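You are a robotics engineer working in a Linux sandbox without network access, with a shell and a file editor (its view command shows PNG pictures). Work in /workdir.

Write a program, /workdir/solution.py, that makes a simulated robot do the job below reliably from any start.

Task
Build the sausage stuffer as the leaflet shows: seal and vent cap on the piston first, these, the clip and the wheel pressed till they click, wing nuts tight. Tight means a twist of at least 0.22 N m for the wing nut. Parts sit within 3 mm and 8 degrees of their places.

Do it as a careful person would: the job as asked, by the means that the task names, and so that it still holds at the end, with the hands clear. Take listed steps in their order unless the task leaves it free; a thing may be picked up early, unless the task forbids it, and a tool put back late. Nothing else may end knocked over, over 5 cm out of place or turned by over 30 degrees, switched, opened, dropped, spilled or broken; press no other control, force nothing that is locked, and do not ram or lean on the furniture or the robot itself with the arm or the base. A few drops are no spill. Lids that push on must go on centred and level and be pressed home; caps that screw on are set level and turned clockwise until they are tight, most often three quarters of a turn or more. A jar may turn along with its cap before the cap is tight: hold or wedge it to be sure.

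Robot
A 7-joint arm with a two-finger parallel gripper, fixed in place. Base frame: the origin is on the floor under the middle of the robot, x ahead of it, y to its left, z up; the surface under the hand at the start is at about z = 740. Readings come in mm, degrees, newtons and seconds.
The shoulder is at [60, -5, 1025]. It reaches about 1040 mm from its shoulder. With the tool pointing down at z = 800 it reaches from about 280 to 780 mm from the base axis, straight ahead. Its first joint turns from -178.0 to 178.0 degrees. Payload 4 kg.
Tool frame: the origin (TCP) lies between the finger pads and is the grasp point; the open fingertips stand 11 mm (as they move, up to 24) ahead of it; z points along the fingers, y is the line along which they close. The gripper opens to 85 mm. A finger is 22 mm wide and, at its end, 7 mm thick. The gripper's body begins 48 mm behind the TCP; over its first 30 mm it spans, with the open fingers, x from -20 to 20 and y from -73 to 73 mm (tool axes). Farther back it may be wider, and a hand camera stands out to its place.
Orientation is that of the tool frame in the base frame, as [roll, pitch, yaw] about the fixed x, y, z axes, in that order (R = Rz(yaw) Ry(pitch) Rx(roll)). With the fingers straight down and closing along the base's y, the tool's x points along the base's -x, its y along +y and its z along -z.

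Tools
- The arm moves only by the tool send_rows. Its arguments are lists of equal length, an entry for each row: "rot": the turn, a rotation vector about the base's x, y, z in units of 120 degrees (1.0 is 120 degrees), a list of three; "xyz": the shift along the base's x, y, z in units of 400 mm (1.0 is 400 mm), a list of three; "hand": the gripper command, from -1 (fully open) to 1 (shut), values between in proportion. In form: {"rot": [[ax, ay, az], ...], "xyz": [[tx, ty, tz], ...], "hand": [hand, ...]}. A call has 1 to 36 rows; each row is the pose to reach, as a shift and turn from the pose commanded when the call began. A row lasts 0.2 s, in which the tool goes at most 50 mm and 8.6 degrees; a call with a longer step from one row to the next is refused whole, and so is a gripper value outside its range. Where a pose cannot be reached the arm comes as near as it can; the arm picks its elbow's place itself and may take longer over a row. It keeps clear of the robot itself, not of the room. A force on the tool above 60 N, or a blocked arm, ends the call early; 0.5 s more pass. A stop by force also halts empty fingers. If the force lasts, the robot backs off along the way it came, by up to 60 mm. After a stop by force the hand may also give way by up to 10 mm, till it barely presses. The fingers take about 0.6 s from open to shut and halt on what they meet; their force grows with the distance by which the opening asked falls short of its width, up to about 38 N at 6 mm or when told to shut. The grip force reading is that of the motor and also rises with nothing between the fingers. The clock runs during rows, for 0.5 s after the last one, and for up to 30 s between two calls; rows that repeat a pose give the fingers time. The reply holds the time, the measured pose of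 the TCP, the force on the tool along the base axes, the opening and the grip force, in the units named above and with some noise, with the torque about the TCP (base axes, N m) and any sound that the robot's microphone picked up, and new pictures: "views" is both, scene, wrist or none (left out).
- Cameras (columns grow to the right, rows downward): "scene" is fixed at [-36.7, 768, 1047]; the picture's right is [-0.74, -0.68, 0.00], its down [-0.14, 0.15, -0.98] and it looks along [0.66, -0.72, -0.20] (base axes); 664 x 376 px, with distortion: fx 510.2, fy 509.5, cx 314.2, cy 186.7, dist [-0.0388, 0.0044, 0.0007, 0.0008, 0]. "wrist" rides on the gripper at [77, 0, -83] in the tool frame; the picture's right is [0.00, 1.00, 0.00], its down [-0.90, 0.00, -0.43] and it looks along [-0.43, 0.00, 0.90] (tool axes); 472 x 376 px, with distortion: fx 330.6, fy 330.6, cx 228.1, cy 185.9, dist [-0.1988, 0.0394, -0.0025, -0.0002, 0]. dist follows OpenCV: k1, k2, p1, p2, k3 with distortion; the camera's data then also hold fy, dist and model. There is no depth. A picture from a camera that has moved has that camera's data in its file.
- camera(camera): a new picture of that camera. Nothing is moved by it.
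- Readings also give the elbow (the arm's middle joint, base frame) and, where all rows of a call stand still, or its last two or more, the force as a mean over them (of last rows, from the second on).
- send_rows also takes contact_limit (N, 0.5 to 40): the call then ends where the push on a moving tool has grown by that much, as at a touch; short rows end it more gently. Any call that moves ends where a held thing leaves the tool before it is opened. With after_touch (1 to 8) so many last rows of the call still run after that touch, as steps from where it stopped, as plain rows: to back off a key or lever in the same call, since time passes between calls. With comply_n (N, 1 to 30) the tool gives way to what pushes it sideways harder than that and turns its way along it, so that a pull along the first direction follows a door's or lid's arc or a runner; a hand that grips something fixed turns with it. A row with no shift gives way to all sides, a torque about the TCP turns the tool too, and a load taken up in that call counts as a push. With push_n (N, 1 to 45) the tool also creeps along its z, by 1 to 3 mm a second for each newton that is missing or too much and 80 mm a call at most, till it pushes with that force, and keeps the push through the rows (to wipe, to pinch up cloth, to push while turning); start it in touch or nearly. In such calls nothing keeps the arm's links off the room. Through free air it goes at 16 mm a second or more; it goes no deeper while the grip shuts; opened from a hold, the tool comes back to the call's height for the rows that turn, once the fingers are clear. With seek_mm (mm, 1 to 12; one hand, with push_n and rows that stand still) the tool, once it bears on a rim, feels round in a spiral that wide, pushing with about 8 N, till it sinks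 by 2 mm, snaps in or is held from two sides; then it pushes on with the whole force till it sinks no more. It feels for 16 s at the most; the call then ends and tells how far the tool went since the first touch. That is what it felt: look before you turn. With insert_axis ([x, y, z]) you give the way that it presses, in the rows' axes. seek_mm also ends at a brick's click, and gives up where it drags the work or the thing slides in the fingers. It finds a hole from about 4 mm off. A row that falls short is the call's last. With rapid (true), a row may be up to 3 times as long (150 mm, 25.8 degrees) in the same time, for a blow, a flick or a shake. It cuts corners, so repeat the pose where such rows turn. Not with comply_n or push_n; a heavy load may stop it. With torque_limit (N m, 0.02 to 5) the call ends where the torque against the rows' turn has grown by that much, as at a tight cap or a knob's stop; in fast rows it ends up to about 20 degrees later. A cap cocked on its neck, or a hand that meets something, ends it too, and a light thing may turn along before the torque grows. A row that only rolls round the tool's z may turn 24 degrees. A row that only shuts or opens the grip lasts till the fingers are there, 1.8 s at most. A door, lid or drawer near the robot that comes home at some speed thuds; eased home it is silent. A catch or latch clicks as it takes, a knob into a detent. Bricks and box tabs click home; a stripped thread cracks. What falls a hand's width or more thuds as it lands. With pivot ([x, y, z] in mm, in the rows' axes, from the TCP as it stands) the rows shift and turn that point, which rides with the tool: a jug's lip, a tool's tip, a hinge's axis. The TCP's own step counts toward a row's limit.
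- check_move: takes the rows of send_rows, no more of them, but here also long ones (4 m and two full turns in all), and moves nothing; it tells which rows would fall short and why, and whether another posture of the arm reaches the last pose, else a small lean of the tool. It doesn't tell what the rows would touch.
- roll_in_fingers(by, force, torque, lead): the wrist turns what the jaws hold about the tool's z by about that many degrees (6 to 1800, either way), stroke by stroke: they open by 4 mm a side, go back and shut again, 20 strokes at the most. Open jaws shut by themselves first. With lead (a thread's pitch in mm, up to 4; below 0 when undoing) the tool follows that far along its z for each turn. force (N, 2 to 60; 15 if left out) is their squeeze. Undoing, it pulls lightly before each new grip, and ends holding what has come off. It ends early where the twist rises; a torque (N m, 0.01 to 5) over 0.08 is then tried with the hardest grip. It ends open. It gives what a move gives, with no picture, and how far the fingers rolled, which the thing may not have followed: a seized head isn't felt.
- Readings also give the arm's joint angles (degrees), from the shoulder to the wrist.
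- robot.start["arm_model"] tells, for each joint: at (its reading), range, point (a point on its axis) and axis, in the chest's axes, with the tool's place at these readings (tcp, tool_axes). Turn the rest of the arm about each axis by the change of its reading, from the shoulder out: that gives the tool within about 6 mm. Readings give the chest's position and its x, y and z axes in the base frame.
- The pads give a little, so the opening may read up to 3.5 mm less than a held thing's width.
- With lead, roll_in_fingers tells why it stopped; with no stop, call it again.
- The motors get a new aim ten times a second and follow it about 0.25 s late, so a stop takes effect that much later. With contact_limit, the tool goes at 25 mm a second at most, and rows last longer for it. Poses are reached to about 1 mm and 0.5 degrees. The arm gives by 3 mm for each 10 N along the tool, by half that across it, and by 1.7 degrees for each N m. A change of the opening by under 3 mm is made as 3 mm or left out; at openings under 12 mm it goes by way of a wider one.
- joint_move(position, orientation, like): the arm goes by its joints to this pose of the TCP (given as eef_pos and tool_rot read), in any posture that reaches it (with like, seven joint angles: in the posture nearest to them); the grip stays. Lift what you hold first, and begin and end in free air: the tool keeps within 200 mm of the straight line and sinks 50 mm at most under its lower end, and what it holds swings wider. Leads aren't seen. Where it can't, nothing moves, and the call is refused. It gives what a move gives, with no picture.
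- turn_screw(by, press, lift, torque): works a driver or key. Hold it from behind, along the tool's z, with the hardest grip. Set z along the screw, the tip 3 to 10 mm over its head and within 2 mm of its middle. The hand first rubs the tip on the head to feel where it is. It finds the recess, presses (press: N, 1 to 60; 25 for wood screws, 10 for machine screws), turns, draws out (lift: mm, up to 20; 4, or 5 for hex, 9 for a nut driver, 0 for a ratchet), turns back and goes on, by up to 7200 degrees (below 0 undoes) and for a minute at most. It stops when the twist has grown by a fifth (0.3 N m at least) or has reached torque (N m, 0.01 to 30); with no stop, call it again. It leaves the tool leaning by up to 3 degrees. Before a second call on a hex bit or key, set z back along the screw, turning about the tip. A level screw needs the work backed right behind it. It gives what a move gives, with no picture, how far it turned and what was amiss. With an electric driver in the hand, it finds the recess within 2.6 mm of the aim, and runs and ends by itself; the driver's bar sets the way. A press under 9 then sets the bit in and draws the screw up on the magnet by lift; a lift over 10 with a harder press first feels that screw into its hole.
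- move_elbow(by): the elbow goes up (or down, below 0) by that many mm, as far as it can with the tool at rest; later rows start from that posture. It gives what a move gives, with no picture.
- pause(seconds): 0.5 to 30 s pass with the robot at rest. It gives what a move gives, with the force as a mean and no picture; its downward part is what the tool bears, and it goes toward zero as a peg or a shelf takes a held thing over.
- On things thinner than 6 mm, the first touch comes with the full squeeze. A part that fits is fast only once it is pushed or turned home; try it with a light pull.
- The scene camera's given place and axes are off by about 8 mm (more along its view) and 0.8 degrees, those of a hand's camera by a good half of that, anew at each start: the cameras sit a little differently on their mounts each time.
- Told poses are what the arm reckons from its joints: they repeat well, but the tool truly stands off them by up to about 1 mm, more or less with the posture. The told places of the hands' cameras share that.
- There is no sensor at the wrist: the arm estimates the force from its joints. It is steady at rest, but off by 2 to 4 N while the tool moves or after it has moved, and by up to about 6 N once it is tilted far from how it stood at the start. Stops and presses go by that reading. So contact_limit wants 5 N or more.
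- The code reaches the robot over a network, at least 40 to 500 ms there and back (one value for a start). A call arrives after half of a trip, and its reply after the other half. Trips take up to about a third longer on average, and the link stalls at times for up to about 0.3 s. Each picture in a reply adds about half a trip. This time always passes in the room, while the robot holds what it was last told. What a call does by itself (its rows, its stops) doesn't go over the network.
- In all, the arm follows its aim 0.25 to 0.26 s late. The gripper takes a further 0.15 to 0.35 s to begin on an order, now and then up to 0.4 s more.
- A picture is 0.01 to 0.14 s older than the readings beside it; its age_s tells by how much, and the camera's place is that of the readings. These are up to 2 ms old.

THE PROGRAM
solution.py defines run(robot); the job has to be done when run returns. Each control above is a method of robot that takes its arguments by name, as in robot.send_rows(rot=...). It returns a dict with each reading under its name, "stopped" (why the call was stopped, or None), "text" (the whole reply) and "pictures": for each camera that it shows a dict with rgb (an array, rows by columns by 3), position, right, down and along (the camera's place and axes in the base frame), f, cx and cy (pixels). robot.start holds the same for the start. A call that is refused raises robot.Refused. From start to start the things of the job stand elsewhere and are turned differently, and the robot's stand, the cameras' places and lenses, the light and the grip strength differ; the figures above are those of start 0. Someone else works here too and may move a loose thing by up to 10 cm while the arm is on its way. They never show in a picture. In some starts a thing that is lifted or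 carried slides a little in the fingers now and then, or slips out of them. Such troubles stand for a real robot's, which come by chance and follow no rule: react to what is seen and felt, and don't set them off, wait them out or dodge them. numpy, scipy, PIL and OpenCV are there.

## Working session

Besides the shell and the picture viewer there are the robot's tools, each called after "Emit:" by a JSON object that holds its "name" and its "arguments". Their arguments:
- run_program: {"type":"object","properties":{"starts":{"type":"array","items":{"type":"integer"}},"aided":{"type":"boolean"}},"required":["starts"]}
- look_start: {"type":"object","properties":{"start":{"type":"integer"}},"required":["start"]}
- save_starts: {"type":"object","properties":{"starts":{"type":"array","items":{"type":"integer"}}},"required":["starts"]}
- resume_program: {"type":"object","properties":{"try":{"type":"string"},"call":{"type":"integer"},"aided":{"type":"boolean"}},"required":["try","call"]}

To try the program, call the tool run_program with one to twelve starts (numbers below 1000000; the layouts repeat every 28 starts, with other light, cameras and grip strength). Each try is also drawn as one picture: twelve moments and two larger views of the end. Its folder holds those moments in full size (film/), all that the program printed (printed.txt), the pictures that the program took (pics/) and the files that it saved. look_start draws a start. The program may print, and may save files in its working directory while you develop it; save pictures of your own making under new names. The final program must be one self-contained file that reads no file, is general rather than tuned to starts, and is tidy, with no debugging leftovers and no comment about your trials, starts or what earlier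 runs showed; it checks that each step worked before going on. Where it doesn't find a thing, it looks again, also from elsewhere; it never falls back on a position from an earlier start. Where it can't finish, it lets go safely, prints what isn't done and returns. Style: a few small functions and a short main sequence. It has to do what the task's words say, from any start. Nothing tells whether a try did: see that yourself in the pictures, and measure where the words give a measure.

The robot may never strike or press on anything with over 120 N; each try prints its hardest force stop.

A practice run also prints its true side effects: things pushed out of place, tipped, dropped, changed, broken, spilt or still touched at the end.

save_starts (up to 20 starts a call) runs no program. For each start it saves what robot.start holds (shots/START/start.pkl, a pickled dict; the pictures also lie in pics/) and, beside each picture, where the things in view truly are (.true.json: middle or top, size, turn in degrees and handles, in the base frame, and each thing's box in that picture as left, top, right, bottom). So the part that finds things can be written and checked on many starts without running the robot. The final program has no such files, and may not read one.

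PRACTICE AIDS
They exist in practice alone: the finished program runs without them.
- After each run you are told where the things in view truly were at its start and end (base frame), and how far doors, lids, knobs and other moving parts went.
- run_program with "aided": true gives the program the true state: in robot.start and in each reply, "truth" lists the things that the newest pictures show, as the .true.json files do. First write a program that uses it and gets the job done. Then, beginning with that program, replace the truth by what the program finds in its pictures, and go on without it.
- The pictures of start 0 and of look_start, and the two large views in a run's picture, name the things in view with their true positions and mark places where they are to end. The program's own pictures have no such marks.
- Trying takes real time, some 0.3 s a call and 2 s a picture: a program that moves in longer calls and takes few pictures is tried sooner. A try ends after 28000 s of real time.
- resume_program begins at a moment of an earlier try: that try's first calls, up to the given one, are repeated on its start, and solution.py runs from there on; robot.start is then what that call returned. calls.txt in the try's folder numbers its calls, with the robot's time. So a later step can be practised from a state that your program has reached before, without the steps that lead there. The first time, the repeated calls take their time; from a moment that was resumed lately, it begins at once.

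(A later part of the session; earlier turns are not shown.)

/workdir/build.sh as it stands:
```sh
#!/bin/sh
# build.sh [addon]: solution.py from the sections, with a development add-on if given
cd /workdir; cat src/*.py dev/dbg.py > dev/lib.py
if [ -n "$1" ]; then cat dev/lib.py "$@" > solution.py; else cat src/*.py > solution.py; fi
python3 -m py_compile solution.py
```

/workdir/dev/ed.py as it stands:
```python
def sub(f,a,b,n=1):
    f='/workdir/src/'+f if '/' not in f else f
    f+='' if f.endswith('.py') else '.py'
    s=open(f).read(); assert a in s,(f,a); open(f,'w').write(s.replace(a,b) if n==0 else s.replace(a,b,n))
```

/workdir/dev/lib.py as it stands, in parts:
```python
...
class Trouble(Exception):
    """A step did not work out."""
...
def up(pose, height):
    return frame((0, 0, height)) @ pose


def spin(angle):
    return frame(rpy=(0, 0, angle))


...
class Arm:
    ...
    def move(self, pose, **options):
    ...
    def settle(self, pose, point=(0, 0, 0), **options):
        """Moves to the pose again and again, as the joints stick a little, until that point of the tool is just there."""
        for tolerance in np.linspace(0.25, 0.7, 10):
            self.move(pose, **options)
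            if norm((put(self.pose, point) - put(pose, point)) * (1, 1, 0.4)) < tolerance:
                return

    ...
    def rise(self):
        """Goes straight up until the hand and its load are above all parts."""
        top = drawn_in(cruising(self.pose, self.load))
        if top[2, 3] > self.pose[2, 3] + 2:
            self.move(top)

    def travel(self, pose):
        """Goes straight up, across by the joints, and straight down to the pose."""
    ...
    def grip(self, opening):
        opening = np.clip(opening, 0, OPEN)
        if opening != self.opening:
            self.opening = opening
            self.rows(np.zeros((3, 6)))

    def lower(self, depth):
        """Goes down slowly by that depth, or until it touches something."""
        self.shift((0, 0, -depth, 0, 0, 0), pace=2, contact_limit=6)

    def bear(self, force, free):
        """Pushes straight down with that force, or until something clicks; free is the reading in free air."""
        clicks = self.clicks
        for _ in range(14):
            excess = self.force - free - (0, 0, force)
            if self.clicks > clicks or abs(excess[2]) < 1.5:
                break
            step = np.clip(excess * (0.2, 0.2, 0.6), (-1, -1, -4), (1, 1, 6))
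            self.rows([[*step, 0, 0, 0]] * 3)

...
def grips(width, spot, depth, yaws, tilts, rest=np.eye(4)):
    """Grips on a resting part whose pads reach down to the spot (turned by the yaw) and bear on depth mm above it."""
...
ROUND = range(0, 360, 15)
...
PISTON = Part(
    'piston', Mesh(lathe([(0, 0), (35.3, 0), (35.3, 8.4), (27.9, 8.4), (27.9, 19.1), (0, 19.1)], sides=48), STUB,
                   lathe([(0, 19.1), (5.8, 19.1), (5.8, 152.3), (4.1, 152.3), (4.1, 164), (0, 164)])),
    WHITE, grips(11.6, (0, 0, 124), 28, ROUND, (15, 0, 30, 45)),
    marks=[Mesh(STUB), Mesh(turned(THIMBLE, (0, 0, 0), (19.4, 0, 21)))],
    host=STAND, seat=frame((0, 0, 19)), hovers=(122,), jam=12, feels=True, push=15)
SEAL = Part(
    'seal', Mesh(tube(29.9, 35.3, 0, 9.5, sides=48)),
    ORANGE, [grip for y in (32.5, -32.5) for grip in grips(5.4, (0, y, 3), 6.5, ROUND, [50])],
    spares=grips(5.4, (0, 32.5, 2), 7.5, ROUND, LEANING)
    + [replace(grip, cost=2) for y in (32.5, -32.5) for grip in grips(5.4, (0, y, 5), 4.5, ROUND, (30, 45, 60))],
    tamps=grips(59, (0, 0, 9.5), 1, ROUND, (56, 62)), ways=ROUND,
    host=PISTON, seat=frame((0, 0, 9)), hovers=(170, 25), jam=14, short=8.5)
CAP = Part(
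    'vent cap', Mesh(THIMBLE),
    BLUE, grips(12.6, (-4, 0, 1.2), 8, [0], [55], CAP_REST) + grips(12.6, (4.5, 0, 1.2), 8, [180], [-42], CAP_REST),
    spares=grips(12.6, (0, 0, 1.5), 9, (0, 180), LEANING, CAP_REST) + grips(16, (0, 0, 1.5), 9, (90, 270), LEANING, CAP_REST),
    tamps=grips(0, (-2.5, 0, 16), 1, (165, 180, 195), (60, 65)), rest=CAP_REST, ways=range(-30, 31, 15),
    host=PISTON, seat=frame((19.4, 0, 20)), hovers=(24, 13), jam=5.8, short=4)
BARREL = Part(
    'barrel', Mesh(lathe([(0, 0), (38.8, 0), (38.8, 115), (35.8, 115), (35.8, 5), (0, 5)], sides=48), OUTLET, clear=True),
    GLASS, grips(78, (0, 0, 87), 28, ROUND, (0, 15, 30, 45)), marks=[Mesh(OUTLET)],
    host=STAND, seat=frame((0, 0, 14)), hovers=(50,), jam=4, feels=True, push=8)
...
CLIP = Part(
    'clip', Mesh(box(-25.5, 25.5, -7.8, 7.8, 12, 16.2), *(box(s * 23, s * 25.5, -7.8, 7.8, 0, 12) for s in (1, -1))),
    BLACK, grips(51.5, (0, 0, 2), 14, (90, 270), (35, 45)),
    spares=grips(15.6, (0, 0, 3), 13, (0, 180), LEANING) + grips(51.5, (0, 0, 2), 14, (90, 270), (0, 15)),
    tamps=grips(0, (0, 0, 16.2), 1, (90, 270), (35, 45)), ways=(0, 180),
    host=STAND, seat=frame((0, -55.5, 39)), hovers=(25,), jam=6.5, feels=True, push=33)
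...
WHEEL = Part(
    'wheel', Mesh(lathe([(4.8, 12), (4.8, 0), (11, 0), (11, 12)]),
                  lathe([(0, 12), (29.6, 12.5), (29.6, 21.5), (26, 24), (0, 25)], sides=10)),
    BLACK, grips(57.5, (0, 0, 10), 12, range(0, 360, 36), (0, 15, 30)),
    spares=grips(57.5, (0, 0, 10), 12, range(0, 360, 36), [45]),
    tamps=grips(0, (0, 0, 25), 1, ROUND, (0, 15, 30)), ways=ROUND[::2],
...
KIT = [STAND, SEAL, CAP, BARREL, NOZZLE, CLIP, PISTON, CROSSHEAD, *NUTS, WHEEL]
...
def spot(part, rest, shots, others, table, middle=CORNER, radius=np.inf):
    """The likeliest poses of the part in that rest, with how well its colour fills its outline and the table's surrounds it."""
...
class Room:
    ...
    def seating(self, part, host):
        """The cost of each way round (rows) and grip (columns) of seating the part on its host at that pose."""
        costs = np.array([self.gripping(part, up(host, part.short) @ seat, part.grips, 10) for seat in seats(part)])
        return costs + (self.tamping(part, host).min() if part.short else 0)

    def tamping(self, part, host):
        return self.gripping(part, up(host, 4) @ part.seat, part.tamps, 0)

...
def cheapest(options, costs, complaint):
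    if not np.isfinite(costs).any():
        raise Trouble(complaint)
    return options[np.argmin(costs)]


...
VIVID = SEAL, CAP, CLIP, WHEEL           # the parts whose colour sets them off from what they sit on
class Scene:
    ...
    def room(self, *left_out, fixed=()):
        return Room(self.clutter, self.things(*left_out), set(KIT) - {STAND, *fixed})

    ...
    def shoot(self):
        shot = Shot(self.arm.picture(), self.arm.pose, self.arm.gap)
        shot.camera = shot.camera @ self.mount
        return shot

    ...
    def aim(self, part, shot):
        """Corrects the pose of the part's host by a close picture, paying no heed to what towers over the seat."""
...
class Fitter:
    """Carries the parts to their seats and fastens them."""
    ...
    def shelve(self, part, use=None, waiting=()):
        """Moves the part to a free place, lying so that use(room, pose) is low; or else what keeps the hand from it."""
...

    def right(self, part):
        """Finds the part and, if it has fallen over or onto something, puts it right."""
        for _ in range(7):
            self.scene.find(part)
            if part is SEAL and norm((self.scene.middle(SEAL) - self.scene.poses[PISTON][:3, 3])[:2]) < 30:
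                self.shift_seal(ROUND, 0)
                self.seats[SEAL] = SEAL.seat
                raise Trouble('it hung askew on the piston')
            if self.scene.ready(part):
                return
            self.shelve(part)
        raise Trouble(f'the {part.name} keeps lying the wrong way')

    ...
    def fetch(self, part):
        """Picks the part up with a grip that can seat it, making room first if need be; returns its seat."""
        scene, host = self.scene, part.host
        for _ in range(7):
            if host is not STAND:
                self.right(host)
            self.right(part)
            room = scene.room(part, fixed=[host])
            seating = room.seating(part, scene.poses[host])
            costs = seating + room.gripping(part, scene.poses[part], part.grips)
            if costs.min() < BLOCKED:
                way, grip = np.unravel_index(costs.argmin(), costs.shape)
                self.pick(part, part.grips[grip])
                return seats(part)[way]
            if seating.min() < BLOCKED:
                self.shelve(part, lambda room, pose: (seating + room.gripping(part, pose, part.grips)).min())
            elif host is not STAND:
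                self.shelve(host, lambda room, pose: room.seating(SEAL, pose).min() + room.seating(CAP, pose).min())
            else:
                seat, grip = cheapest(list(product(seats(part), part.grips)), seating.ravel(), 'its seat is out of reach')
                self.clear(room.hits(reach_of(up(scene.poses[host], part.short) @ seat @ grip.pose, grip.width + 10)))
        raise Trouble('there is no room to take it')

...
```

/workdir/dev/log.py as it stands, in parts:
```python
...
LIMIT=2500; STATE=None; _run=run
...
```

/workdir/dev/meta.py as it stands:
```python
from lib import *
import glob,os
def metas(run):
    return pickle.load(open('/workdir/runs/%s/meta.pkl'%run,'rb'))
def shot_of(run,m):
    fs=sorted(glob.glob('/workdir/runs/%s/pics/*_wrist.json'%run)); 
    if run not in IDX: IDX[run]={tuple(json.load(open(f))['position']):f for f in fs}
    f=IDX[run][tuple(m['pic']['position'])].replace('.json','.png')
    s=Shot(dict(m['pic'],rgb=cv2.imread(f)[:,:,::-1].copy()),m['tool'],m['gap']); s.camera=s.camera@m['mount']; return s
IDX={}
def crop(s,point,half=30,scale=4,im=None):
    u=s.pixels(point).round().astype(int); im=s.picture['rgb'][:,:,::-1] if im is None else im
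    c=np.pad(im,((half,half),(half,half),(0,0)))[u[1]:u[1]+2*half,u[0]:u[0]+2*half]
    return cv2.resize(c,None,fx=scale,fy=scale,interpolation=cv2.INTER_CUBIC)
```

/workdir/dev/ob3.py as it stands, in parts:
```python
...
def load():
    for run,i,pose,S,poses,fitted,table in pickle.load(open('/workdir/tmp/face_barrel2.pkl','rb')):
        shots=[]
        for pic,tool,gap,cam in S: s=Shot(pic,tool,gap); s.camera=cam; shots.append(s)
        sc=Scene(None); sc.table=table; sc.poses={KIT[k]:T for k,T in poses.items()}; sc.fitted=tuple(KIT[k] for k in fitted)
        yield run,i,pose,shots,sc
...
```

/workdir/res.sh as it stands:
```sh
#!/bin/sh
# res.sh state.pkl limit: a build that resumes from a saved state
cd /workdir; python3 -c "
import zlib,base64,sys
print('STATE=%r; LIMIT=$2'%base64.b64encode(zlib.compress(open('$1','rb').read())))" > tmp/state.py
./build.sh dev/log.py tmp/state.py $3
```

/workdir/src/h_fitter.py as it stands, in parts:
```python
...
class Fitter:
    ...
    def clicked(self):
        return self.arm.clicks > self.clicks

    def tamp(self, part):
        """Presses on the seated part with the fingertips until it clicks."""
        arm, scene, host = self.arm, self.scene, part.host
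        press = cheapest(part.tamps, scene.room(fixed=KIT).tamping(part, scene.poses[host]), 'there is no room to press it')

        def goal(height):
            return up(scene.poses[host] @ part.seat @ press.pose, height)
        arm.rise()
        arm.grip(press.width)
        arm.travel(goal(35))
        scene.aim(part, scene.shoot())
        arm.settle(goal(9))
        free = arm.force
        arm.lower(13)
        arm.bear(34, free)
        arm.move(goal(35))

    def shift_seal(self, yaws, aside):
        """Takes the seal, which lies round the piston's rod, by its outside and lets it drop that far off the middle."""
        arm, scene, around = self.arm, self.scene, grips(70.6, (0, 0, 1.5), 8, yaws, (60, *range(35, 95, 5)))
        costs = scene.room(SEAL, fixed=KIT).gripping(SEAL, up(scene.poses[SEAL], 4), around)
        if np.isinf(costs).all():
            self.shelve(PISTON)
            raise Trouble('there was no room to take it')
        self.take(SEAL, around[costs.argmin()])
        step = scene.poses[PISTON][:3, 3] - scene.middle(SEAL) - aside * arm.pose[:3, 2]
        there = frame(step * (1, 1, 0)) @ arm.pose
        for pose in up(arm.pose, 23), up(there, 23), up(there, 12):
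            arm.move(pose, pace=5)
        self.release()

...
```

```bash
cd /workdir/dev; cat > e_.py <<'EOF'
from ed import sub
sub('b_robot','''    def bear(self, force, free):
        """Pushes straight down with that force, or until something clicks; free is the reading in free air."""
''','''    def bear(self, force, free, floor=0):
        """Pushes straight down with that force (over the reading in free air), till a click or down to the floor's height."""
''')
sub('b_robot','''            if self.clicks > clicks or abs(excess[2]) < 1.5:
''','''            if self.clicks > clicks or abs(excess[2]) < 1.5 or self.pose[2, 3] < floor:
''')
sub('c_parts','tamps=grips(59, (0, 0, 9.5), 1, ROUND, (56, 62))','tamps=grips(59, (0, 0, 9.5), 1, range(0, 360, 10), (56, 62))')
s=open('/workdir/src/h_fitter.py').read(); a=s.index('    def tamp(self, part):'); b=s.index('    def shift_seal')
sub('h_fitter',s[a:b],'''    def tamp(self, part):
        """Presses on the seated part with the fingertips until it clicks; if they slide off the seal, then at another spot."""
        arm, scene, host = self.arm, self.scene, part.host
        costs = scene.room(fixed=KIT).tamping(part, scene.poses[host])

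        def goal(height):
            return up(scene.poses[host] @ part.seat @ press.pose, height)
        for _ in range(3):
            press = cheapest(part.tamps, costs, 'there is no room to press it')
            costs[costs.argmin()] += 10
            arm.rise()
            arm.grip(press.width)
            arm.travel(goal(35))
            scene.aim(part, scene.shoot())
            arm.settle(goal(9))
            free = arm.force
            arm.lower(13)
            floor = arm.pose[2, 3] - 2.2 if part is SEAL else 0
            arm.bear(34, free, floor)
            slid = arm.pose[2, 3] < floor
            arm.move(goal(35))
            if self.clicked() or not slid:
                return

''')
EOF
python3 e_.py; cd ..; awk 'length>130{print FILENAME": "FNR}' src/*.py; grep -n -B12 -A12 "no room to press" runs/075_start150/log.txt | cut -c1-170
```

```text
98- 166    336    align vent cap d (-0.4 -0.3 -0.5 -0.3 0.7 -0.1) m 0.62 [697.4 57.1 772.9 | -0.0 -0.7 -161.9] est-true (-0.5 1.1 -0.1) yaw -162/-160 tilt 2
99- 166    336    SIGHT vent cap px 1.2 old est-true (-0.2 1.4 0.4) yaw -162/-160 tilt 2 fit est-true (-0.2 1.2 0.4) yaw -162/-160 tilt 2
100- 166    336    align piston d (-0.0 -0.1 0.0 0.0 0.0 0.0) m 0.67 [711.6 71.7 740.0 | 0.0 0.0 -131.6] est-true (-0.4 0.7 0.0) yaw -132/-133 tilt 0
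101- 170    342    lower 14
102- 171    344     . [680.0 50.8 783.8 | -179.8 -48.9 18.5] F (0.8 2.0 3.8) Tz -0.03 gap 12.8  stopped in row 9: the force on the tool changed by 
103- 171    344    bear 3 (2.3 2.5 1.8)
104- 171    344   IN vent cap (-0.1 -0.1 2.9 0.3 -0.6 0.3)
105- 172    346   release
106- 174    349  confirm vent cap [19.4 0.0 20.0 | 0.0 0.0 -30.0]
107- 175    349   align vent cap d (-0.3 0.6 -0.7 -0.1 -0.0 0.0) m 0.67 [698.4 57.8 763.3 | 0.1 0.0 -161.6] est-true (-0.6 0.8 2.3) yaw -162/-159 tilt 0
108- 175    349   -> 1
109- 175    349  tamp vent cap
110: 175    349   TROUBLE there is no room to press it gap 23.1
111- 175    349 recover
112- 177    353 mount vent cap 1
113- 177    353  right piston
114- 177    353   find piston
115- 181    359    locate piston 0.74+0.65 0.33 0.45+0.67 [712.0 72.0 740.0 | 0.0 0.0 -7.4] est-true (-0.0 1.0 0.0) yaw -7/-133 tilt 0
116- 193    383    align piston d (-0.0 0.0 0.0 0.0 0.0 0.0) m 0.66 [712.0 72.0 740.0 | 0.0 0.0 -7.4] est-true (-0.0 1.0 0.0) yaw -7/-133 tilt 0
117- 193    383    align piston d (0.2 -0.1 0.0 0.0 0.0 0.0) m 0.71 [712.1 71.9 740.0 | 0.0 0.0 -7.4] est-true (0.1 0.9 0.0) yaw -7/-133 tilt 0
118- 193    383    align piston d (-0.1 -0.4 0.0 0.0 0.0 0.0) m 0.66 [711.9 71.7 740.0 | 0.0 0.0 -7.4] est-true (-0.1 0.7 0.0) yaw -7/-133 tilt 0
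119- 193    383    align piston d (-0.0 0.0 0.0 0.0 0.0 -0.3) m 0.71 [712.0 72.0 740.0 | 0.0 0.0 -133.7] est-true (-0.0 1.0 0.0) yaw -134/-133 tilt 0
120- 193    383  confirm vent cap [19.4 0.0 20.0 | 0.0 0.0 -30.0]
121- 194    383   align vent cap d (-0.2 -0.3 -3.1 -0.0 -0.0 -0.1) m 0.73 [698.4 57.7 760.9 | 0.0 0.0 -163.8] est-true (-0.6 0.7 -0.1) yaw -164/-159 tilt 0
122- 194    383   -> 1
```

```bash
cd /workdir/dev; cat > e_.py <<'EOF'
from ed import sub
sub('h_fitter','''                self.shelve(host, lambda room, pose: room.seating(SEAL, pose).min() + room.seating(CAP, pose).min())
''','''                self.move_piston()
''')
sub('h_fitter','''    def right(self, part):
''','''    def move_piston(self):
        """Moves the piston to where the hand has room to fit the seal and the cap on it."""
        self.shelve(PISTON, lambda room, pose: room.seating(SEAL, pose).min() + room.seating(CAP, pose).min())

    def right(self, part):
''')
sub('h_fitter','''        costs = scene.room(fixed=KIT).tamping(part, scene.poses[host])

''','''        costs = scene.room(fixed=KIT).tamping(part, scene.poses[host])
        if host is PISTON and np.isinf(costs).all():
            self.move_piston()
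            raise Trouble('there was no room to press it')

''')
EOF
python3 e_.py; cd ..; cat > dev/x9.py <<'EOF'
_or=orient
def orient(part,*a):
    r=_or(part,*a)
    return r@spin(32) if part is BARREL and not CTX.get('ins') else r
_ins2=Fitter.insert
def ins2(self,part,seat):
    CTX['ins']=1; return _ins2(self,part,seat)
Fitter.insert=ins2
EOF
./res.sh runs/075_start153/state_0675.pkl 1000 dev/x9.py
```

```text
(no output)
```

Emit:
{"name": "resume_program", "arguments": {"try": "075_start153", "call": 675, "aided": true}}

```text
start 153: the program ran to its end; ended at 2023 s after 325 calls; force stops 0; side effects: stuffer piston is still touched; picture: runs/082_start153/film.png
truly, at the start (base frame, mm): stuffer stand middle [677.0, 335.0, 824.0], turned -89.0 degrees; stuffer barrel middle [475.0, 519.0, 797.0], turned 113.0 degrees; stuffing nozzle middle [574.0, 465.0, 751.0], turned -85.0 degrees; stuffer piston middle [623.0, 49.0, 822.0], turned 27.0 degrees; stuffer crosshead middle [563.0, 187.0, 751.0], turned 176.0 degrees; nozzle clip middle [492.0, 409.0, 748.0], turned -102.0 degrees; piston seal middle [632.0, 588.0, 745.0], turned -40.0 degrees; vent cap middle [454.0, 285.0, 746.0], turned -75.0 degrees; wing nut middle [497.0, 319.0, 750.0], turned 117.0 degrees; wing nut middle [505.0, 84.0, 750.0], turned -17.0 degrees; hand wheel middle [719.0, 119.0, 752.0], turned -30.0 degrees; yellow sprouting tier middle [537.0, -98.0, 761.0], turned 61.0 degrees; orange sprouting tier middle [712.0, -123.0, 761.0], turned 11.0 degrees
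truly, at the end (base frame, mm): stuffer stand middle [605.0, 299.0, 824.0], turned -87.0 degrees; stuffer barrel middle [612.0, 299.0, 815.0], turned -123.0 degrees; stuffing nozzle middle [526.0, 295.0, 771.0], turned -87.0 degrees; stuffer piston middle [613.0, 297.0, 963.0], turned -72.0 degrees; stuffer crosshead middle [790.0, 12.0, 751.0], turned -180.0 degrees; nozzle clip middle [558.0, 297.0, 788.0], turned -87.0 degrees; piston seal middle [613.0, 299.0, 895.0], turned 124.0 degrees; vent cap middle [619.0, 280.0, 909.0], turned -89.0 degrees; wing nut middle [566.0, 125.0, 750.0], turned -16.0 degrees; wing nut middle [505.0, 84.0, 750.0], turned -17.0 degrees; hand wheel middle [719.0, 119.0, 752.0], turned -30.0 degrees; leaflet middle [924.0, 339.0, 873.0], turned -89.0 degrees
Trying to fit the barrel: it is not on its seat.
Trying to fit the nozzle: the nozzle has shifted in the fingers.
cut at the call limit
```

```bash
cd /workdir; grep -v "^ *[0-9]* *[0-9]* *\. \[" runs/082_start153/log.txt | cut -c1-190 | awk '/insert barrel/{c=1} c' | head -90
```

```text
 700   1420   insert barrel [0.0 0.0 14.0 | 0.0 0.0 0.0]
 705   1436    CARRY barrel checks 2 from [471.2 517.3 843.3 | -179.7 -15.2 -21.7] to [615.0 300.4 907.3 | 180.0 -15.2 108.3] q (59 56 2 56 14 66 -85) (7 54 -36 56 15 73 76) elbow 1271.8 h (
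 707   1438    align barrel d (0.5 -0.0 -2.3 0.1 -0.3 0.1) m 0.70 [615.9 300.2 802.5 | 0.4 0.3 -86.6] est-true (0.0 -3.5 -2.0) yaw -87/-117 tilt 0
 707   1438    SIGHT barrel px 1.7 old est-true (-0.1 -3.3 0.3) yaw -87/-117 tilt 0 fit est-true (0.3 -3.2 0.3) yaw -87/-117 tilt 0
 707   1438    align stand d (-1.4 -1.2 0.0 0.0 0.0 -0.2) m 0.56 [613.6 299.1 740.0 | 0.0 0.0 -86.9] est-true (-0.6 -0.4 1.6) yaw -87/-87 tilt 0
 715   1449    lower 55
 716   1454    bear 8 (-0.7 1.0 -1.7)
 722   1462   IN barrel (3.1 -3.4 3.7 -0.1 0.1 0.0)
 722   1462   bear 8 (-0.7 1.0 -1.7)
 722   1462   bear 1 (-0.7 1.0 -1.7)
 724   1466   release
 726   1469  confirm barrel [0.0 0.0 14.0 | 0.0 0.0 0.0]
 727   1469   align barrel d (0.7 1.0 6.7 0.2 1.5 -4.4) m 0.65 [614.3 300.1 760.7 | -1.5 0.3 -91.3] est-true (-2.6 -0.1 3.3) yaw -91/-117 tilt 4
 732   1479   align barrel d (0.9 -0.4 5.1 1.3 1.2 5.1) m 0.58 [614.6 298.7 759.1 | -1.1 1.4 -81.9] est-true (-2.5 -3.3 1.7) yaw -82/-117 tilt 4
 737   1489   align barrel d (0.2 1.1 6.9 0.1 0.6 0.4) m 0.63 [613.8 300.2 760.9 | -0.6 0.1 -86.5] est-true (-4.1 -0.2 3.4) yaw -87/-117 tilt 4
 737   1489   -> 
 737   1489  TROUBLE it is not on its seat gap 85.1
 737   1489 recover
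 738   1491 mount barrel 1
 738   1491  right stand
 738   1491   find stand
 741   1497    locate stand 0.39 0.30 0.27 0.60+0.62 [614.6 300.4 740.0 | 0.0 0.0 -86.9] est-true (0.3 0.9 1.6) yaw -87/-87 tilt 0
 741   1497  confirm barrel [0.0 0.0 14.0 | 0.0 0.0 0.0]
 742   1497   align barrel d (0.1 -0.5 5.9 1.3 0.5 -0.8) m 0.69 [614.7 299.9 759.9 | -0.5 1.3 -87.7] est-true (-3.2 -1.7 2.4) yaw -88/-117 tilt 4
 745   1503   align barrel d (0.4 -1.0 0.5 1.4 0.6 5.3) m 0.55 [614.9 299.4 754.5 | -0.4 1.4 -81.6] est-true (-2.8 -2.8 -3.0) yaw -82/-117 tilt 4
 745   1503   -> 1
 745   1503 ===== fit the nozzle cpu 11
 745   1503 mount nozzle 0
 745   1503  fit nozzle
 745   1503   fetch nozzle
 745   1503    right nozzle
 745   1503     find nozzle
 749   1510      locate nozzle 0.53+0.76 0.45+0.23 0.32 0.45+0.77 [608.3 467.7 755.7 | 8.0 0.0 -85.1] est-true (0.7 -0.2 -0.0) yaw -85/-85 tilt 8
 749   1510    pick nozzle grip(18)
 749   1510     take nozzle grip(18)
 754   1520      align nozzle d (0.3 0.3 0.0 0.0 -0.0 0.1) m 0.77 [608.6 468.0 755.7 | 8.0 0.0 -85.0] est-true (1.0 0.0 -0.0) yaw -85/-85 tilt 8
 763   1534     TOOK gap 17.9 of 17.6 [573.6 464.7 769.4 | -179.9 -25.0 4.5] (-0.0 0.0 0.0 0.0 -0.0 -0.0)
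 763   1534   insert nozzle [0.0 -53.7 31.5 | 0.0 0.0 0.0]
 767   1545    CARRY nozzle checks 1 from [573.6 464.7 769.4 | -179.9 -25.0 4.5] to [528.1 295.7 836.0 | 180.0 -17.0 3.1] q (53 57 6 73 23 34 -63) (37 38 -0 98 18 32 -49) elbow 1356.8 h (20 
 769   1546    align nozzle d (-0.3 0.4 -1.3 0.1 0.4 -0.1) m 0.69 [561.1 298.3 817.0 | -0.1 0.3 -86.7] est-true (0.1 0.4 -1.0) yaw -87/-86 tilt 9
 769   1546    SIGHT nozzle px 1.2 old est-true (0.4 -0.1 0.0) yaw -87/-86 tilt 9 fit est-true (0.4 0.3 0.0) yaw -87/-86 tilt 9
 769   1546    align stand d (-0.7 -1.0 0.0 0.0 0.0 0.0) m 0.56 [613.8 299.4 740.0 | 0.0 0.0 -86.8] est-true (-0.4 -0.1 1.6) yaw -87/-87 tilt 0
 771   1548    align nozzle d (-0.1 0.0 -1.4 -0.1 0.1 -0.1) m 0.69 [560.7 296.7 807.2 | -0.3 0.0 -86.8] est-true (0.7 -0.2 -0.6) yaw -87/-86 tilt 9
 771   1548    SIGHT nozzle px 1.0 old est-true (0.8 -0.3 0.7) yaw -87/-86 tilt 9 fit est-true (0.8 -0.3 0.7) yaw -87/-86 tilt 9
 771   1548    align stand d (0.1 0.2 0.0 0.0 0.0 -0.0) m 0.57 [613.9 299.5 740.0 | 0.0 0.0 -86.8] est-true (-0.4 0.0 1.6) yaw -87/-87 tilt 0
 777   1557    lower 42
 778   1559    bear 3 (-0.7 0.5 -1.9)
 782   1563    align nozzle d (1.1 -0.1 -0.9 0.2 -7.2 -0.1) m 0.46 [561.5 296.5 807.8 | 7.0 -0.0 -87.3] est-true (1.7 -0.1 -0.4) yaw -87/-89 tilt 16
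 782   1563    SIGHT nozzle px 7.6 old est-true (0.3 -0.1 4.7) yaw -87/-89 tilt 16 fit est-true (1.7 -0.1 -0.4) yaw -87/-89 tilt 16
 782   1563    align stand d (0.0 -0.1 0.0 0.0 0.0 0.0) m 0.57 [614.0 299.5 740.0 | 0.0 0.0 -86.8] est-true (-0.3 -0.0 1.6) yaw -87/-87 tilt 0
 783   1565    lower 42
 784   1568    bear 3 (0.6 0.1 -1.1)
 789   1574    align nozzle d (0.9 -0.2 1.9 0.2 -8.3 0.1) m 0.40 [560.9 296.5 810.1 | 8.1 -0.4 -86.7] est-true (2.3 -0.5 -0.7) yaw -87/-89 tilt 18
 789   1574    TROUBLE the nozzle has shifted in the fingers gap 17.6
 789   1574 recover
 789   1574  set_down [608.6 468.0 755.7 | 8.0 0.0 -85.0]
 793   1582   CARRY nozzle checks 1 from [528.9 294.6 831.7 | 180.0 -9.6 3.3] to [574.5 464.6 788.6 | -179.9 -17.8 5.0] q (31 41 -6 91 13 41 -42) (47 57 -0 65 18 46 -53) elbow 1251.1 h (162 
 793   1582   lower 17
 795   1586   release
 798   1593 mount nozzle 1
 798   1593  right stand
 798   1593   find stand
 802   1600    locate stand 0.57+0.35 0.57+0.54 0.33 0.31 0.60+0.54 [614.6 300.5 740.0 | 0.0 0.0 -86.8] est-true (0.3 0.9 1.6) yaw -87/-87 tilt 0
 802   1600  fit nozzle
 802   1600   fetch nozzle
 802   1600    right nozzle
 802   1600     find nozzle
 805   1606      locate nozzle 0.60+0.76 0.60+0.39 0.46+0.28 0.33 0.45+0.76 [608.1 465.0 755.7 | 8.0 0.0 -85.5] est-true (0.5 0.4 -0.0) yaw -85/-86 tilt 8
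 805   1606    pick nozzle grip(18)
 805   1606     take nozzle grip(18)
 810   1616      align nozzle d (0.3 -0.2 0.0 0.0 0.0 -0.1) m 0.78 [608.4 464.8 755.7 | 8.0 0.0 -85.5] est-true (0.8 0.2 -0.0) yaw -86/-86 tilt 8
 816   1627     TOOK gap 17.9 of 17.6 [573.5 461.7 769.3 | 179.9 -25.2 4.6] (-0.2 0.0 0.0 0.0 -0.2 0.0)
 816   1627   insert nozzle [0.0 -53.7 31.5 | 0.0 0.0 0.0]
 820   1637    CARRY nozzle checks 1 from [573.5 461.7 769.3 | 179.9 -25.2 4.6] to [528.2 295.7 835.8 | 180.0 -17.2 3.2] q (53 57 7 74 23 34 -63) (38 38 0 99 19 30 -50) elbow 1358.2 h (20 37
 822   1639    align nozzle d (0.3 0.5 -0.5 0.4 -0.5 -0.5) m 0.72 [561.5 297.5 816.7 | 0.3 0.3 -87.5] est-true (0.4 -0.0 -0.5) yaw -87/-87 tilt 4
 822   1639    SIGHT nozzle px 2.3 old est-true (0.2 -0.9 0.3) yaw -87/-87 tilt 4 fit est-true (0.2 -0.4 0.3) yaw -87/-87 tilt 4
 822   1639    align stand d (-0.4 -0.8 0.0 0.0 0.0 -0.0) m 0.57 [614.2 299.6 740.0 | 0.0 0.0 -86.8] est-true (-0.1 0.1 1.6) yaw -87/-87 tilt 0
 824   1641    align nozzle d (0.1 -0.0 -0.1 0.1 -0.5 -0.5) m 0.73 [560.5 297.1 808.8 | 0.3 -0.1 -87.4] est-true (0.4 0.6 -0.3) yaw -87/-87 tilt 4
 824   1641    SIGHT nozzle px 0.8 old est-true (0.4 0.3 0.1) yaw -87/-87 tilt 4 fit est-true (0.4 0.3 0.1) yaw -87/-87 tilt 4
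 824   1641    align stand d (-0.2 -0.1 0.0 0.0 0.0 0.0) m 0.57 [614.0 299.5 740.0 | 0.0 0.0 -86.8] est-true (-0.3 0.0 1.6) yaw -87/-87 tilt 0
 829   1648    lower 42
 830   1653    bear 3 (-2.3 -0.5 -1.0)
 831   1654   IN nozzle (0.3 0.4 4.4 0.5 -0.1 -0.1)
 831   1654   bear 8 (-2.3 -0.5 -1.0)
 834   1659   bear 1 (-2.3 -0.5 -1.0)
 836   1662   release
 838   1665  confirm nozzle [0.0 -53.7 31.5 | 0.0 0.0 0.0]
 839   1665   align nozzle d (-0.4 0.0 -2.6 -0.0 -0.6 -0.2) m 0.70 [560.0 296.6 768.9 | 0.6 -0.1 -87.1] est-true (-1.0 -0.1 -2.5) yaw -87/-87 tilt 3
 839   1665   -> 1
 839   1665 ===== fit the clip cpu 15
```

```bash
cd /workdir/dev; cat > e_.py <<'EOF'
from ed import sub
sub('g_scene','''            sunk = found[2, 3] - pose[2, 3] < part.jam
            if sunk and match > (0.3 if part in (CAP, CLIP, WHEEL) else 0.48) and (fill > 0.4 or part not in VIVID):
''','''            if match > (0.3 if part in (CAP, CLIP, WHEEL) else 0.48) and (fill > 0.4 or part not in VIVID):
                if found[2, 3] - pose[2, 3] > part.jam:
                    break
''')
EOF
python3 e_.py; cd ..; ./res.sh runs/075_start153/state_0675.pkl 900 dev/x9.py
```

```text
(no output)
```

Emit:
{"name": "resume_program", "arguments": {"try": "075_start153", "call": 675, "aided": true}}

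```text
start 153: the program ran to its end; ended at 1872 s after 225 calls; force stops 0; side effects: none; picture: runs/083_start153/film.png
truly, at the start (base frame, mm): stuffer stand middle [677.0, 335.0, 824.0], turned -89.0 degrees; stuffer barrel middle [475.0, 519.0, 797.0], turned 113.0 degrees; stuffing nozzle middle [574.0, 465.0, 751.0], turned -85.0 degrees; stuffer piston middle [623.0, 49.0, 822.0], turned 27.0 degrees; stuffer crosshead middle [563.0, 187.0, 751.0], turned 176.0 degrees; nozzle clip middle [492.0, 409.0, 748.0], turned -102.0 degrees; piston seal middle [632.0, 588.0, 745.0], turned -40.0 degrees; vent cap middle [454.0, 285.0, 746.0], turned -75.0 degrees; wing nut middle [497.0, 319.0, 750.0], turned 117.0 degrees; wing nut middle [505.0, 84.0, 750.0], turned -17.0 degrees; hand wheel middle [719.0, 119.0, 752.0], turned -30.0 degrees; yellow sprouting tier middle [537.0, -98.0, 761.0], turned 61.0 degrees; orange sprouting tier middle [712.0, -123.0, 761.0], turned 11.0 degrees
truly, at the end (base frame, mm): stuffer stand middle [605.0, 299.0, 824.0], turned -87.0 degrees; stuffer barrel middle [613.0, 300.0, 815.0], turned -119.0 degrees; stuffing nozzle middle [574.0, 465.0, 751.0], turned -85.0 degrees; stuffer piston middle [600.0, 29.0, 822.0], turned 119.0 degrees; stuffer crosshead middle [790.0, 12.0, 751.0], turned -180.0 degrees; nozzle clip middle [492.0, 409.0, 748.0], turned -102.0 degrees; piston seal middle [600.0, 29.0, 754.0], turned -45.0 degrees; vent cap middle [590.0, 47.0, 768.0], turned 102.0 degrees; wing nut middle [566.0, 125.0, 750.0], turned -16.0 degrees; wing nut middle [505.0, 84.0, 750.0], turned -17.0 degrees; hand wheel middle [719.0, 119.0, 752.0], turned -30.0 degrees; yellow sprouting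 tier middle [537.0, -98.0, 761.0], turned 61.0 degrees; wooden lid knob middle [489.0, -253.0, 754.0], turned -89.0 degrees; siphon cap middle [559.0, -237.0, 751.0], turned -89.0 degrees; siphon cap middle [560.0, -297.0, 751.0], turned -89.0 degrees; filler stopper middle [490.0, -343.0, 752.0], turned -89.0 degrees
Trying to fit the barrel: it is not on its seat.
Trying to fit the barrel: the barrel is nowhere to be seen.
Trying to fit the barrel: the barrel is nowhere to be seen.
Trying to fit the barrel: the barrel is nowhere to be seen.
Trying to fit the barrel: the barrel is nowhere to be seen.
Trying to fit the barrel: the barrel is nowhere to be seen.
cut at the call limit
```

```bash
cd /workdir; grep -v "^ *[0-9]* *[0-9]* *\. \[" runs/083_start153/log.txt | cut -c1-190 | awk '/IN barrel/{c=1} c' | head -60
```

```text
 728   1486   IN barrel (1.7 -7.5 1.8 0.5 -0.5 -0.9)
 728   1486   bear 8 (-0.3 0.6 -1.6)
 728   1486   bear 1 (-0.3 0.6 -1.6)
 729   1487   release
 731   1491  confirm barrel [0.0 0.0 14.0 | 0.0 0.0 0.0]
 732   1491   align barrel d (1.8 0.5 7.2 -0.4 1.0 -3.6) m 0.59 [615.3 299.6 761.2 | -1.0 -0.4 -90.5] est-true (-2.1 0.0 3.8) yaw -90/-119 tilt 4
 732   1491   -> 
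 732   1491  TROUBLE it is not on its seat gap 85.1
 732   1491 recover
 733   1494 mount barrel 1
 733   1494  right stand
 733   1494   find stand
 737   1501    locate stand 0.38 0.29 0.26 0.60+0.61 [614.5 300.5 740.0 | 0.0 0.0 -86.9] est-true (0.3 1.1 1.6) yaw -87/-87 tilt 0
 737   1501  confirm barrel [0.0 0.0 14.0 | 0.0 0.0 0.0]
 738   1501   align barrel d (0.0 -0.6 5.5 0.6 0.9 -0.4) m 0.54 [614.6 300.0 759.5 | -0.9 0.6 -87.4] est-true (-3.0 -0.9 2.1) yaw -87/-119 tilt 4
 738   1501   -> 
 738   1501  fit barrel
 738   1501   fetch barrel
 738   1501    right barrel
 738   1501     find barrel
 741   1507      locate barrel 0.19 0.18 0.17 0.15 0.14 0.13 0.15 0.11 0.11 NOT FOUND
 745   1512      locate barrel 0.19 0.16 0.16 0.17 0.17 0.14 0.15 0.14 0.14 NOT FOUND
 745   1512      sweep 4.151
 772   1554      locate barrel 0.32 0.38 0.37 0.37+0.23/0.22 0.31 0.31+0.13/0.19 0.24 NOT FOUND
 772   1554      locate piston 0.76+0.67 0.37 [599.7 29.5 740.0 | 0.0 0.0 -2.6] 
 772   1554      locate crosshead 0.83+0.75 0.83+0.75 0.61+0.44 0.61+0.37 0.61+0.44 0.61+0.43 [789.6 12.0 740.0 | 0.0 0.0 0.1] 
 772   1554      locate wheel 0.88+0.66 0.88+0.65 0.88+0.65 0.88+0.65 0.88+0.65 0.88+0.65 0.88+0.66 0.88+0.66 0.88+0.65 0.88+0.66 0.88+0.66 0.88+0.66 0.46+0.17 0.27 [718.8 118.6 740.0 | 0.0 
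 772   1554      locate nozzle 0.71+0.76 0.71+0.37 0.47+0.35 [608.3 467.9 755.7 | 8.0 0.0 -85.1] 
 772   1554      locate clip 0.88+0.64 0.88+0.64 0.46+0.32 0.46+0.31 [492.6 409.3 740.0 | 0.0 0.0 -100.9] 
 772   1554      locate wing nut0 0.78+0.68 0.78+0.58 0.78+0.55 0.78+0.67 0.78+0.57 0.78+0.56 0.75+0.71 0.75+0.60 0.75+0.49 0.75+0.49 0.75+0.52 0.75+0.59 0.75+0.70 0.75+0.61 0.75+0.49 0.75+0
 772   1554      locate wing nut1 0.75+0.71 0.75+0.60 0.75+0.49 0.75+0.49 0.75+0.52 0.75+0.59 0.75+0.70 0.75+0.61 0.75+0.49 0.75+0.49 0.75+0.50 0.75+0.60 0.51+0.37 0.51+0.31 0.51+0.34 0.51+0
 772   1554      TROUBLE the barrel is nowhere to be seen gap 85.1
 772   1554 recover
 772   1554 mount barrel 2
 772   1554  right stand
 772   1554   find stand
 775   1584    locate stand 0.59+0.33 0.59+0.61 0.35 0.34 0.60+0.61 [614.1 300.5 740.0 | 0.0 0.0 -87.0] est-true (-0.2 1.0 1.6) yaw -87/-87 tilt 0
 775   1584  fit barrel
 775   1584   fetch barrel
 775   1584    right barrel
 775   1584     find barrel
 775   1584      sweep 2.733
 802   1623      locate barrel 0.34 0.31 0.31+0.16/0.21 0.38 0.34 0.42+0.14/0.19 0.34 0.31 0.31+0.12/0.17 NOT FOUND
 802   1623      locate piston 0.75+0.68 0.39 0.38 [599.7 29.5 740.0 | 0.0 0.0 1.5] 
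 802   1623      locate crosshead 0.84+0.76 0.84+0.75 0.61+0.44 0.61+0.38 0.61+0.37 0.61+0.37 [789.7 11.8 740.0 | 0.0 0.0 0.0] 
 802   1623      locate wheel 0.88+0.67 0.88+0.67 0.88+0.66 0.88+0.66 0.88+0.67 0.88+0.67 0.88+0.67 0.88+0.66 0.88+0.66 0.88+0.67 0.88+0.67 0.88+0.67 0.45+0.18 0.30 [718.8 118.5 740.0 | 0.0 
 802   1623      locate nozzle 0.70+0.78 0.70+0.36 0.47+0.33 [608.2 467.9 755.7 | 8.0 0.0 -85.1] 
 802   1623      locate clip 0.91+0.65 0.91+0.66 0.46+0.34 0.45+0.33 [492.5 409.5 740.0 | 0.0 0.0 -100.8] 
 802   1623      locate wing nut0 0.77+0.69 0.77+0.60 0.77+0.56 0.77+0.68 0.77+0.60 0.77+0.58 0.73+0.71 0.73+0.61 0.73+0.50 0.73+0.47 0.73+0.49 0.73+0.56 0.73+0.72 0.73+0.62 0.73+0.51 0.73+0
 802   1623      locate wing nut1 0.73+0.71 0.73+0.61 0.73+0.50 0.73+0.47 0.73+0.49 0.73+0.56 0.73+0.72 0.73+0.62 0.73+0.51 0.73+0.47 0.73+0.50 0.73+0.55 0.49+0.34 [505.1 83.5 740.0 | 0.0 0.
 802   1623      TROUBLE the barrel is nowhere to be seen gap 85.1
 802   1623 recover
 802   1623 mount barrel 3
 802   1623  right stand
 802   1623   find stand
 805   1653    locate stand 0.59+0.31 0.59+0.61 0.35 0.34 0.60+0.61 [614.2 300.2 740.0 | 0.0 0.0 -87.0] est-true (-0.1 0.8 1.6) yaw -87/-87 tilt 0
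 805   1653  fit barrel
 805   1653   fetch barrel
 805   1653    right barrel
 805   1653     find barrel
```

```bash
cd /workdir/dev; cat > e_.py <<'EOF'
from ed import sub
sub('g_scene','''                if found[2, 3] - pose[2, 3] > part.jam:
                    break
''','''                if found[2, 3] - pose[2, 3] > part.jam:      # it stands on the rim of its seat
                    self.poses[part] = found
                    self.upset.discard(part)
                    return False
''')
EOF
python3 e_.py; cd ..; ./res.sh runs/075_start153/state_0675.pkl 850 dev/x9.py
```

```text
(no output)
```

Emit:
{"name": "resume_program", "arguments": {"try": "075_start153", "call": 675, "aided": true}}

```text
start 153: the program ran to its end; ended at 1733 s after 175 calls; force stops 0; side effects: stuffer piston is still touched; picture: runs/084_start153/film.png
truly, at the start (base frame, mm): stuffer stand middle [677.0, 335.0, 824.0], turned -89.0 degrees; stuffer barrel middle [475.0, 519.0, 797.0], turned 113.0 degrees; stuffing nozzle middle [574.0, 465.0, 751.0], turned -85.0 degrees; stuffer piston middle [623.0, 49.0, 822.0], turned 27.0 degrees; stuffer crosshead middle [563.0, 187.0, 751.0], turned 176.0 degrees; nozzle clip middle [492.0, 409.0, 748.0], turned -102.0 degrees; piston seal middle [632.0, 588.0, 745.0], turned -40.0 degrees; vent cap middle [454.0, 285.0, 746.0], turned -75.0 degrees; wing nut middle [497.0, 319.0, 750.0], turned 117.0 degrees; wing nut middle [505.0, 84.0, 750.0], turned -17.0 degrees; hand wheel middle [719.0, 119.0, 752.0], turned -30.0 degrees; yellow sprouting tier middle [537.0, -98.0, 761.0], turned 61.0 degrees; orange sprouting tier middle [712.0, -123.0, 761.0], turned 11.0 degrees
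truly, at the end (base frame, mm): stuffer stand middle [605.0, 299.0, 824.0], turned -87.0 degrees; stuffer barrel middle [613.0, 300.0, 815.0], turned -118.0 degrees; stuffing nozzle middle [526.0, 295.0, 771.0], turned -87.0 degrees; stuffer piston middle [613.0, 299.0, 963.0], turned -78.0 degrees; stuffer crosshead middle [790.0, 12.0, 751.0], turned -180.0 degrees; nozzle clip middle [558.0, 297.0, 788.0], turned -86.0 degrees; piston seal middle [613.0, 300.0, 895.0], turned 118.0 degrees; vent cap middle [617.0, 281.0, 908.0], turned -95.0 degrees; wing nut middle [566.0, 125.0, 750.0], turned -16.0 degrees; wing nut middle [505.0, 84.0, 750.0], turned -17.0 degrees; hand wheel middle [719.0, 119.0, 752.0], turned -30.0 degrees; leaflet middle [924.0, 339.0, 873.0], turned -89.0 degrees
cut at the call limit
```

```bash
cd /workdir; grep -v "^ *[0-9]* *[0-9]* *\. \[" runs/084_start153/log.txt | cut -c1-190 | awk '/IN barrel/{c=1} c' | head -64
```

```text
 716   1471   IN barrel (4.0 -0.7 3.1 0.0 0.9 -0.7)
 716   1471   bear 8 (0.3 -1.1 -0.2)
 717   1472   bear 1 (0.3 -1.1 -0.2)
 718   1474   release
 720   1478  confirm barrel [0.0 0.0 14.0 | 0.0 0.0 0.0]
 721   1478   align barrel d (1.6 0.2 -1.0 0.9 1.1 -3.5) m 0.60 [615.3 299.3 753.0 | -1.1 0.9 -90.4] est-true (-2.0 -1.6 -4.4) yaw -90/-117 tilt 4
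 721   1478   -> 1
 721   1478 ===== fit the nozzle cpu 7
 721   1478 mount nozzle 0
 721   1478  fit nozzle
 721   1478   fetch nozzle
 721   1478    right nozzle
 721   1478     find nozzle
 726   1489      locate nozzle 0.56+0.78 0.45+0.23 0.33 0.45+0.78 [608.2 467.7 755.7 | 8.0 0.0 -85.0] est-true (0.6 -0.3 -0.0) yaw -85/-85 tilt 8
 726   1489    pick nozzle grip(18)
 726   1489     take nozzle grip(18)
 731   1500      align nozzle d (0.1 0.3 0.0 -0.0 0.0 -0.1) m 0.81 [608.3 468.0 755.7 | 8.0 -0.0 -85.1] est-true (0.7 0.1 -0.0) yaw -85/-85 tilt 8
 740   1514     TOOK gap 17.9 of 17.6 [573.5 465.2 769.3 | 179.8 -24.8 5.2] (-0.1 0.0 -0.2 0.0 0.2 -0.0)
 740   1514   insert nozzle [0.0 -53.7 31.5 | 0.0 0.0 0.0]
 744   1525    CARRY nozzle checks 1 from [573.5 465.2 769.3 | 179.8 -24.8 5.2] to [527.4 294.4 835.8 | 180.0 -16.8 3.1] q (53 57 6 73 22 34 -62) (38 38 0 98 18 31 -49) elbow 1357.9 h (39 89
 746   1526    align nozzle d (-0.1 0.3 -0.3 0.2 -0.6 -0.0) m 0.74 [559.5 296.6 816.9 | 0.1 0.5 -87.1] est-true (0.5 -0.2 -1.2) yaw -87/-87 tilt 1
 746   1526    SIGHT nozzle px 1.0 old est-true (0.6 -0.5 -0.5) yaw -87/-87 tilt 1 fit est-true (0.6 -0.2 -0.5) yaw -87/-87 tilt 1
 746   1526    align stand d (0.3 0.5 0.0 0.0 0.0 0.1) m 0.56 [614.0 299.6 740.0 | 0.0 0.0 -86.8] est-true (-0.3 0.1 1.6) yaw -87/-87 tilt 0
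 748   1528    align nozzle d (0.3 0.3 0.5 0.2 -0.7 -0.1) m 0.75 [560.2 296.7 808.7 | 0.9 0.2 -86.6] est-true (0.2 0.7 -0.8) yaw -87/-86 tilt 0
 748   1528    SIGHT nozzle px 1.2 old est-true (-0.1 0.3 -0.9) yaw -86/-86 tilt 0 fit est-true (-0.1 0.6 -0.9) yaw -86/-86 tilt 0
 748   1528    align stand d (0.0 0.1 0.0 0.0 0.0 0.0) m 0.55 [614.1 299.7 740.0 | 0.0 0.0 -86.8] est-true (-0.2 0.2 1.6) yaw -87/-87 tilt 0
 758   1542    lower 42
 759   1548    bear 3 (0.9 -0.6 -2.1)
 760   1549   IN nozzle (-0.0 0.6 -0.5 0.1 -0.5 0.2)
 760   1549   bear 8 (0.9 -0.6 -2.1)
 761   1550   bear 1 (0.9 -0.6 -2.1)
 762   1552   release
 764   1555  confirm nozzle [0.0 -53.7 31.5 | 0.0 0.0 0.0]
 765   1555   align nozzle d (-0.2 0.7 -0.6 0.0 -0.5 -0.3) m 0.70 [560.3 297.3 770.9 | 0.5 0.0 -87.1] est-true (0.3 0.6 -0.3) yaw -87/-87 tilt 1
 765   1555   -> 1
 765   1555 ===== fit the clip cpu 9
 765   1555 mount clip 0
 765   1555  fit clip
 765   1555   fetch clip
 765   1555    right clip
 765   1555     find clip
 770   1565      locate clip 0.88+0.80 0.88+0.81 0.45+0.45 0.45+0.80 [493.1 409.7 740.0 | 0.0 0.0 -102.4] est-true (1.1 0.7 0.1) yaw -102/-102 tilt 0
 770   1565    pick clip grip(52)
 770   1565     take clip grip(52)
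 775   1577      align clip d (0.2 0.0 0.0 0.0 0.0 0.2) m 0.86 [493.3 409.7 740.0 | 0.0 0.0 -102.3] est-true (1.3 0.7 0.1) yaw -102/-102 tilt 0
 780   1586     TOOK gap 51.8 of 51.5 [487.1 411.0 764.7 | 179.7 -34.9 -12.1] (0.5 0.0 -0.2 0.0 0.1 -0.0)
 780   1586   insert clip [0.0 -55.5 39.0 | 0.0 0.0 0.0]
 784   1595    CARRY clip checks 1 from [487.1 411.0 764.7 | 179.7 -34.9 -12.1] to [552.4 296.2 828.7 | 180.0 -34.9 3.2] q (66 53 9 92 50 35 -115) (56 40 21 111 66 9 -104) elbow 1346.1 h (22
 786   1597    align clip d (-0.2 0.2 -1.6 0.1 -0.2 0.4) m 0.66 [558.7 296.5 802.3 | 0.1 0.1 -86.2] est-true (0.7 0.5 -1.6) yaw -86/-86 tilt 0
 786   1597    SIGHT clip px 0.9 old est-true (1.0 0.3 -0.0) yaw -87/-86 tilt 0 fit est-true (0.9 0.5 -0.0) yaw -87/-86 tilt 0
 786   1597    align stand d (0.2 0.2 0.0 0.0 0.0 -0.2) m 0.59 [614.3 299.9 740.0 | 0.0 0.0 -87.0] est-true (-0.0 0.4 1.6) yaw -87/-87 tilt 0
 789   1601    lower 30
 790   1605    bear 8 (-2.6 2.5 -2.4)
 791   1607   IN clip (0.7 -0.1 1.5 0.2 -0.3 0.1)
 791   1607   bear 33 (-2.6 2.5 -2.4)
 793   1610   bear 1 (-2.6 2.5 -2.4)
 795   1612   release
 797   1616  confirm clip [0.0 -55.5 39.0 | 0.0 0.0 0.0]
 798   1616   align clip d (-0.8 -0.6 -1.0 0.2 -0.1 1.0) m 0.78 [558.1 296.4 778.0 | 0.2 0.2 -86.0] est-true (0.1 -0.6 -1.9) yaw -86/-86 tilt 0
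 798   1616   -> 1
 798   1616 ===== fit the piston cpu 10
 798   1616 mount piston 0
 798   1616  fit piston
 798   1616   fetch piston
```

```bash
cd /workdir/dev; python3 - <<'PY'
from meta import *
import zlib,base64
run='083_start153'; n=731
S=pickle.load(open('/workdir/runs/075_start153/state_0675.pkl','rb')); m=next(m for m in metas(run) if m['n']==n+1)
S['poses']=dict(m['poses']); S['seats']={**S['seats'],3:BARREL.seat}; S['n']=n; S['opening']=85
open('/workdir/tmp/state.py','w').write('STATE=%r; LIMIT=%d\n'%(base64.b64encode(zlib.compress(pickle.dumps(S))),n+105))
PY
cd ..; ./build.sh dev/log.py tmp/state.py; head -3 runs/083_start153/calls.txt; tail -2 runs/083_start153/calls.txt
```

```text
1 4.6 s joint_move
2 9.3 s joint_move
3 10.6 s send_rows
899 1871.0 s send_rows
900 1871.3 s camera
```

Emit:
{"name": "resume_program", "arguments": {"try": "083_start153", "call": 731, "aided": true}}

```text
start 153: the program ran to its end; ended at 1700 s after 105 calls; force stops 0; side effects: none; picture: runs/085_start153/film.png
truly, at the start (base frame, mm): stuffer stand middle [677.0, 335.0, 824.0], turned -89.0 degrees; stuffer barrel middle [475.0, 519.0, 797.0], turned 113.0 degrees; stuffing nozzle middle [574.0, 465.0, 751.0], turned -85.0 degrees; stuffer piston middle [623.0, 49.0, 822.0], turned 27.0 degrees; stuffer crosshead middle [563.0, 187.0, 751.0], turned 176.0 degrees; nozzle clip middle [492.0, 409.0, 748.0], turned -102.0 degrees; piston seal middle [632.0, 588.0, 745.0], turned -40.0 degrees; vent cap middle [454.0, 285.0, 746.0], turned -75.0 degrees; wing nut middle [497.0, 319.0, 750.0], turned 117.0 degrees; wing nut middle [505.0, 84.0, 750.0], turned -17.0 degrees; hand wheel middle [719.0, 119.0, 752.0], turned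 -30.0 degrees; yellow sprouting tier middle [537.0, -98.0, 761.0], turned 61.0 degrees; orange sprouting tier middle [712.0, -123.0, 761.0], turned 11.0 degrees
truly, at the end (base frame, mm): stuffer stand middle [605.0, 299.0, 824.0], turned -87.0 degrees; stuffer barrel middle [607.0, 299.0, 811.0], turned -87.0 degrees; stuffing nozzle middle [574.0, 465.0, 751.0], turned -85.0 degrees; stuffer piston middle [600.0, 29.0, 822.0], turned 119.0 degrees; stuffer crosshead middle [790.0, 12.0, 751.0], turned -180.0 degrees; nozzle clip middle [492.0, 409.0, 748.0], turned -102.0 degrees; piston seal middle [600.0, 29.0, 754.0], turned -45.0 degrees; vent cap middle [590.0, 47.0, 768.0], turned 102.0 degrees; wing nut middle [566.0, 125.0, 750.0], turned -16.0 degrees; wing nut middle [505.0, 84.0, 750.0], turned -17.0 degrees; hand wheel middle [719.0, 119.0, 752.0], turned -30.0 degrees; leaflet middle [924.0, 339.0, 873.0], turned -89.0 degrees; yellow sprouting tier middle [537.0, -98.0, 761.0], turned 61.0 degrees
Trying to fit the barrel: a pose was out of reach.
Trying to fit the barrel: the hand met something.
cut at the call limit
```

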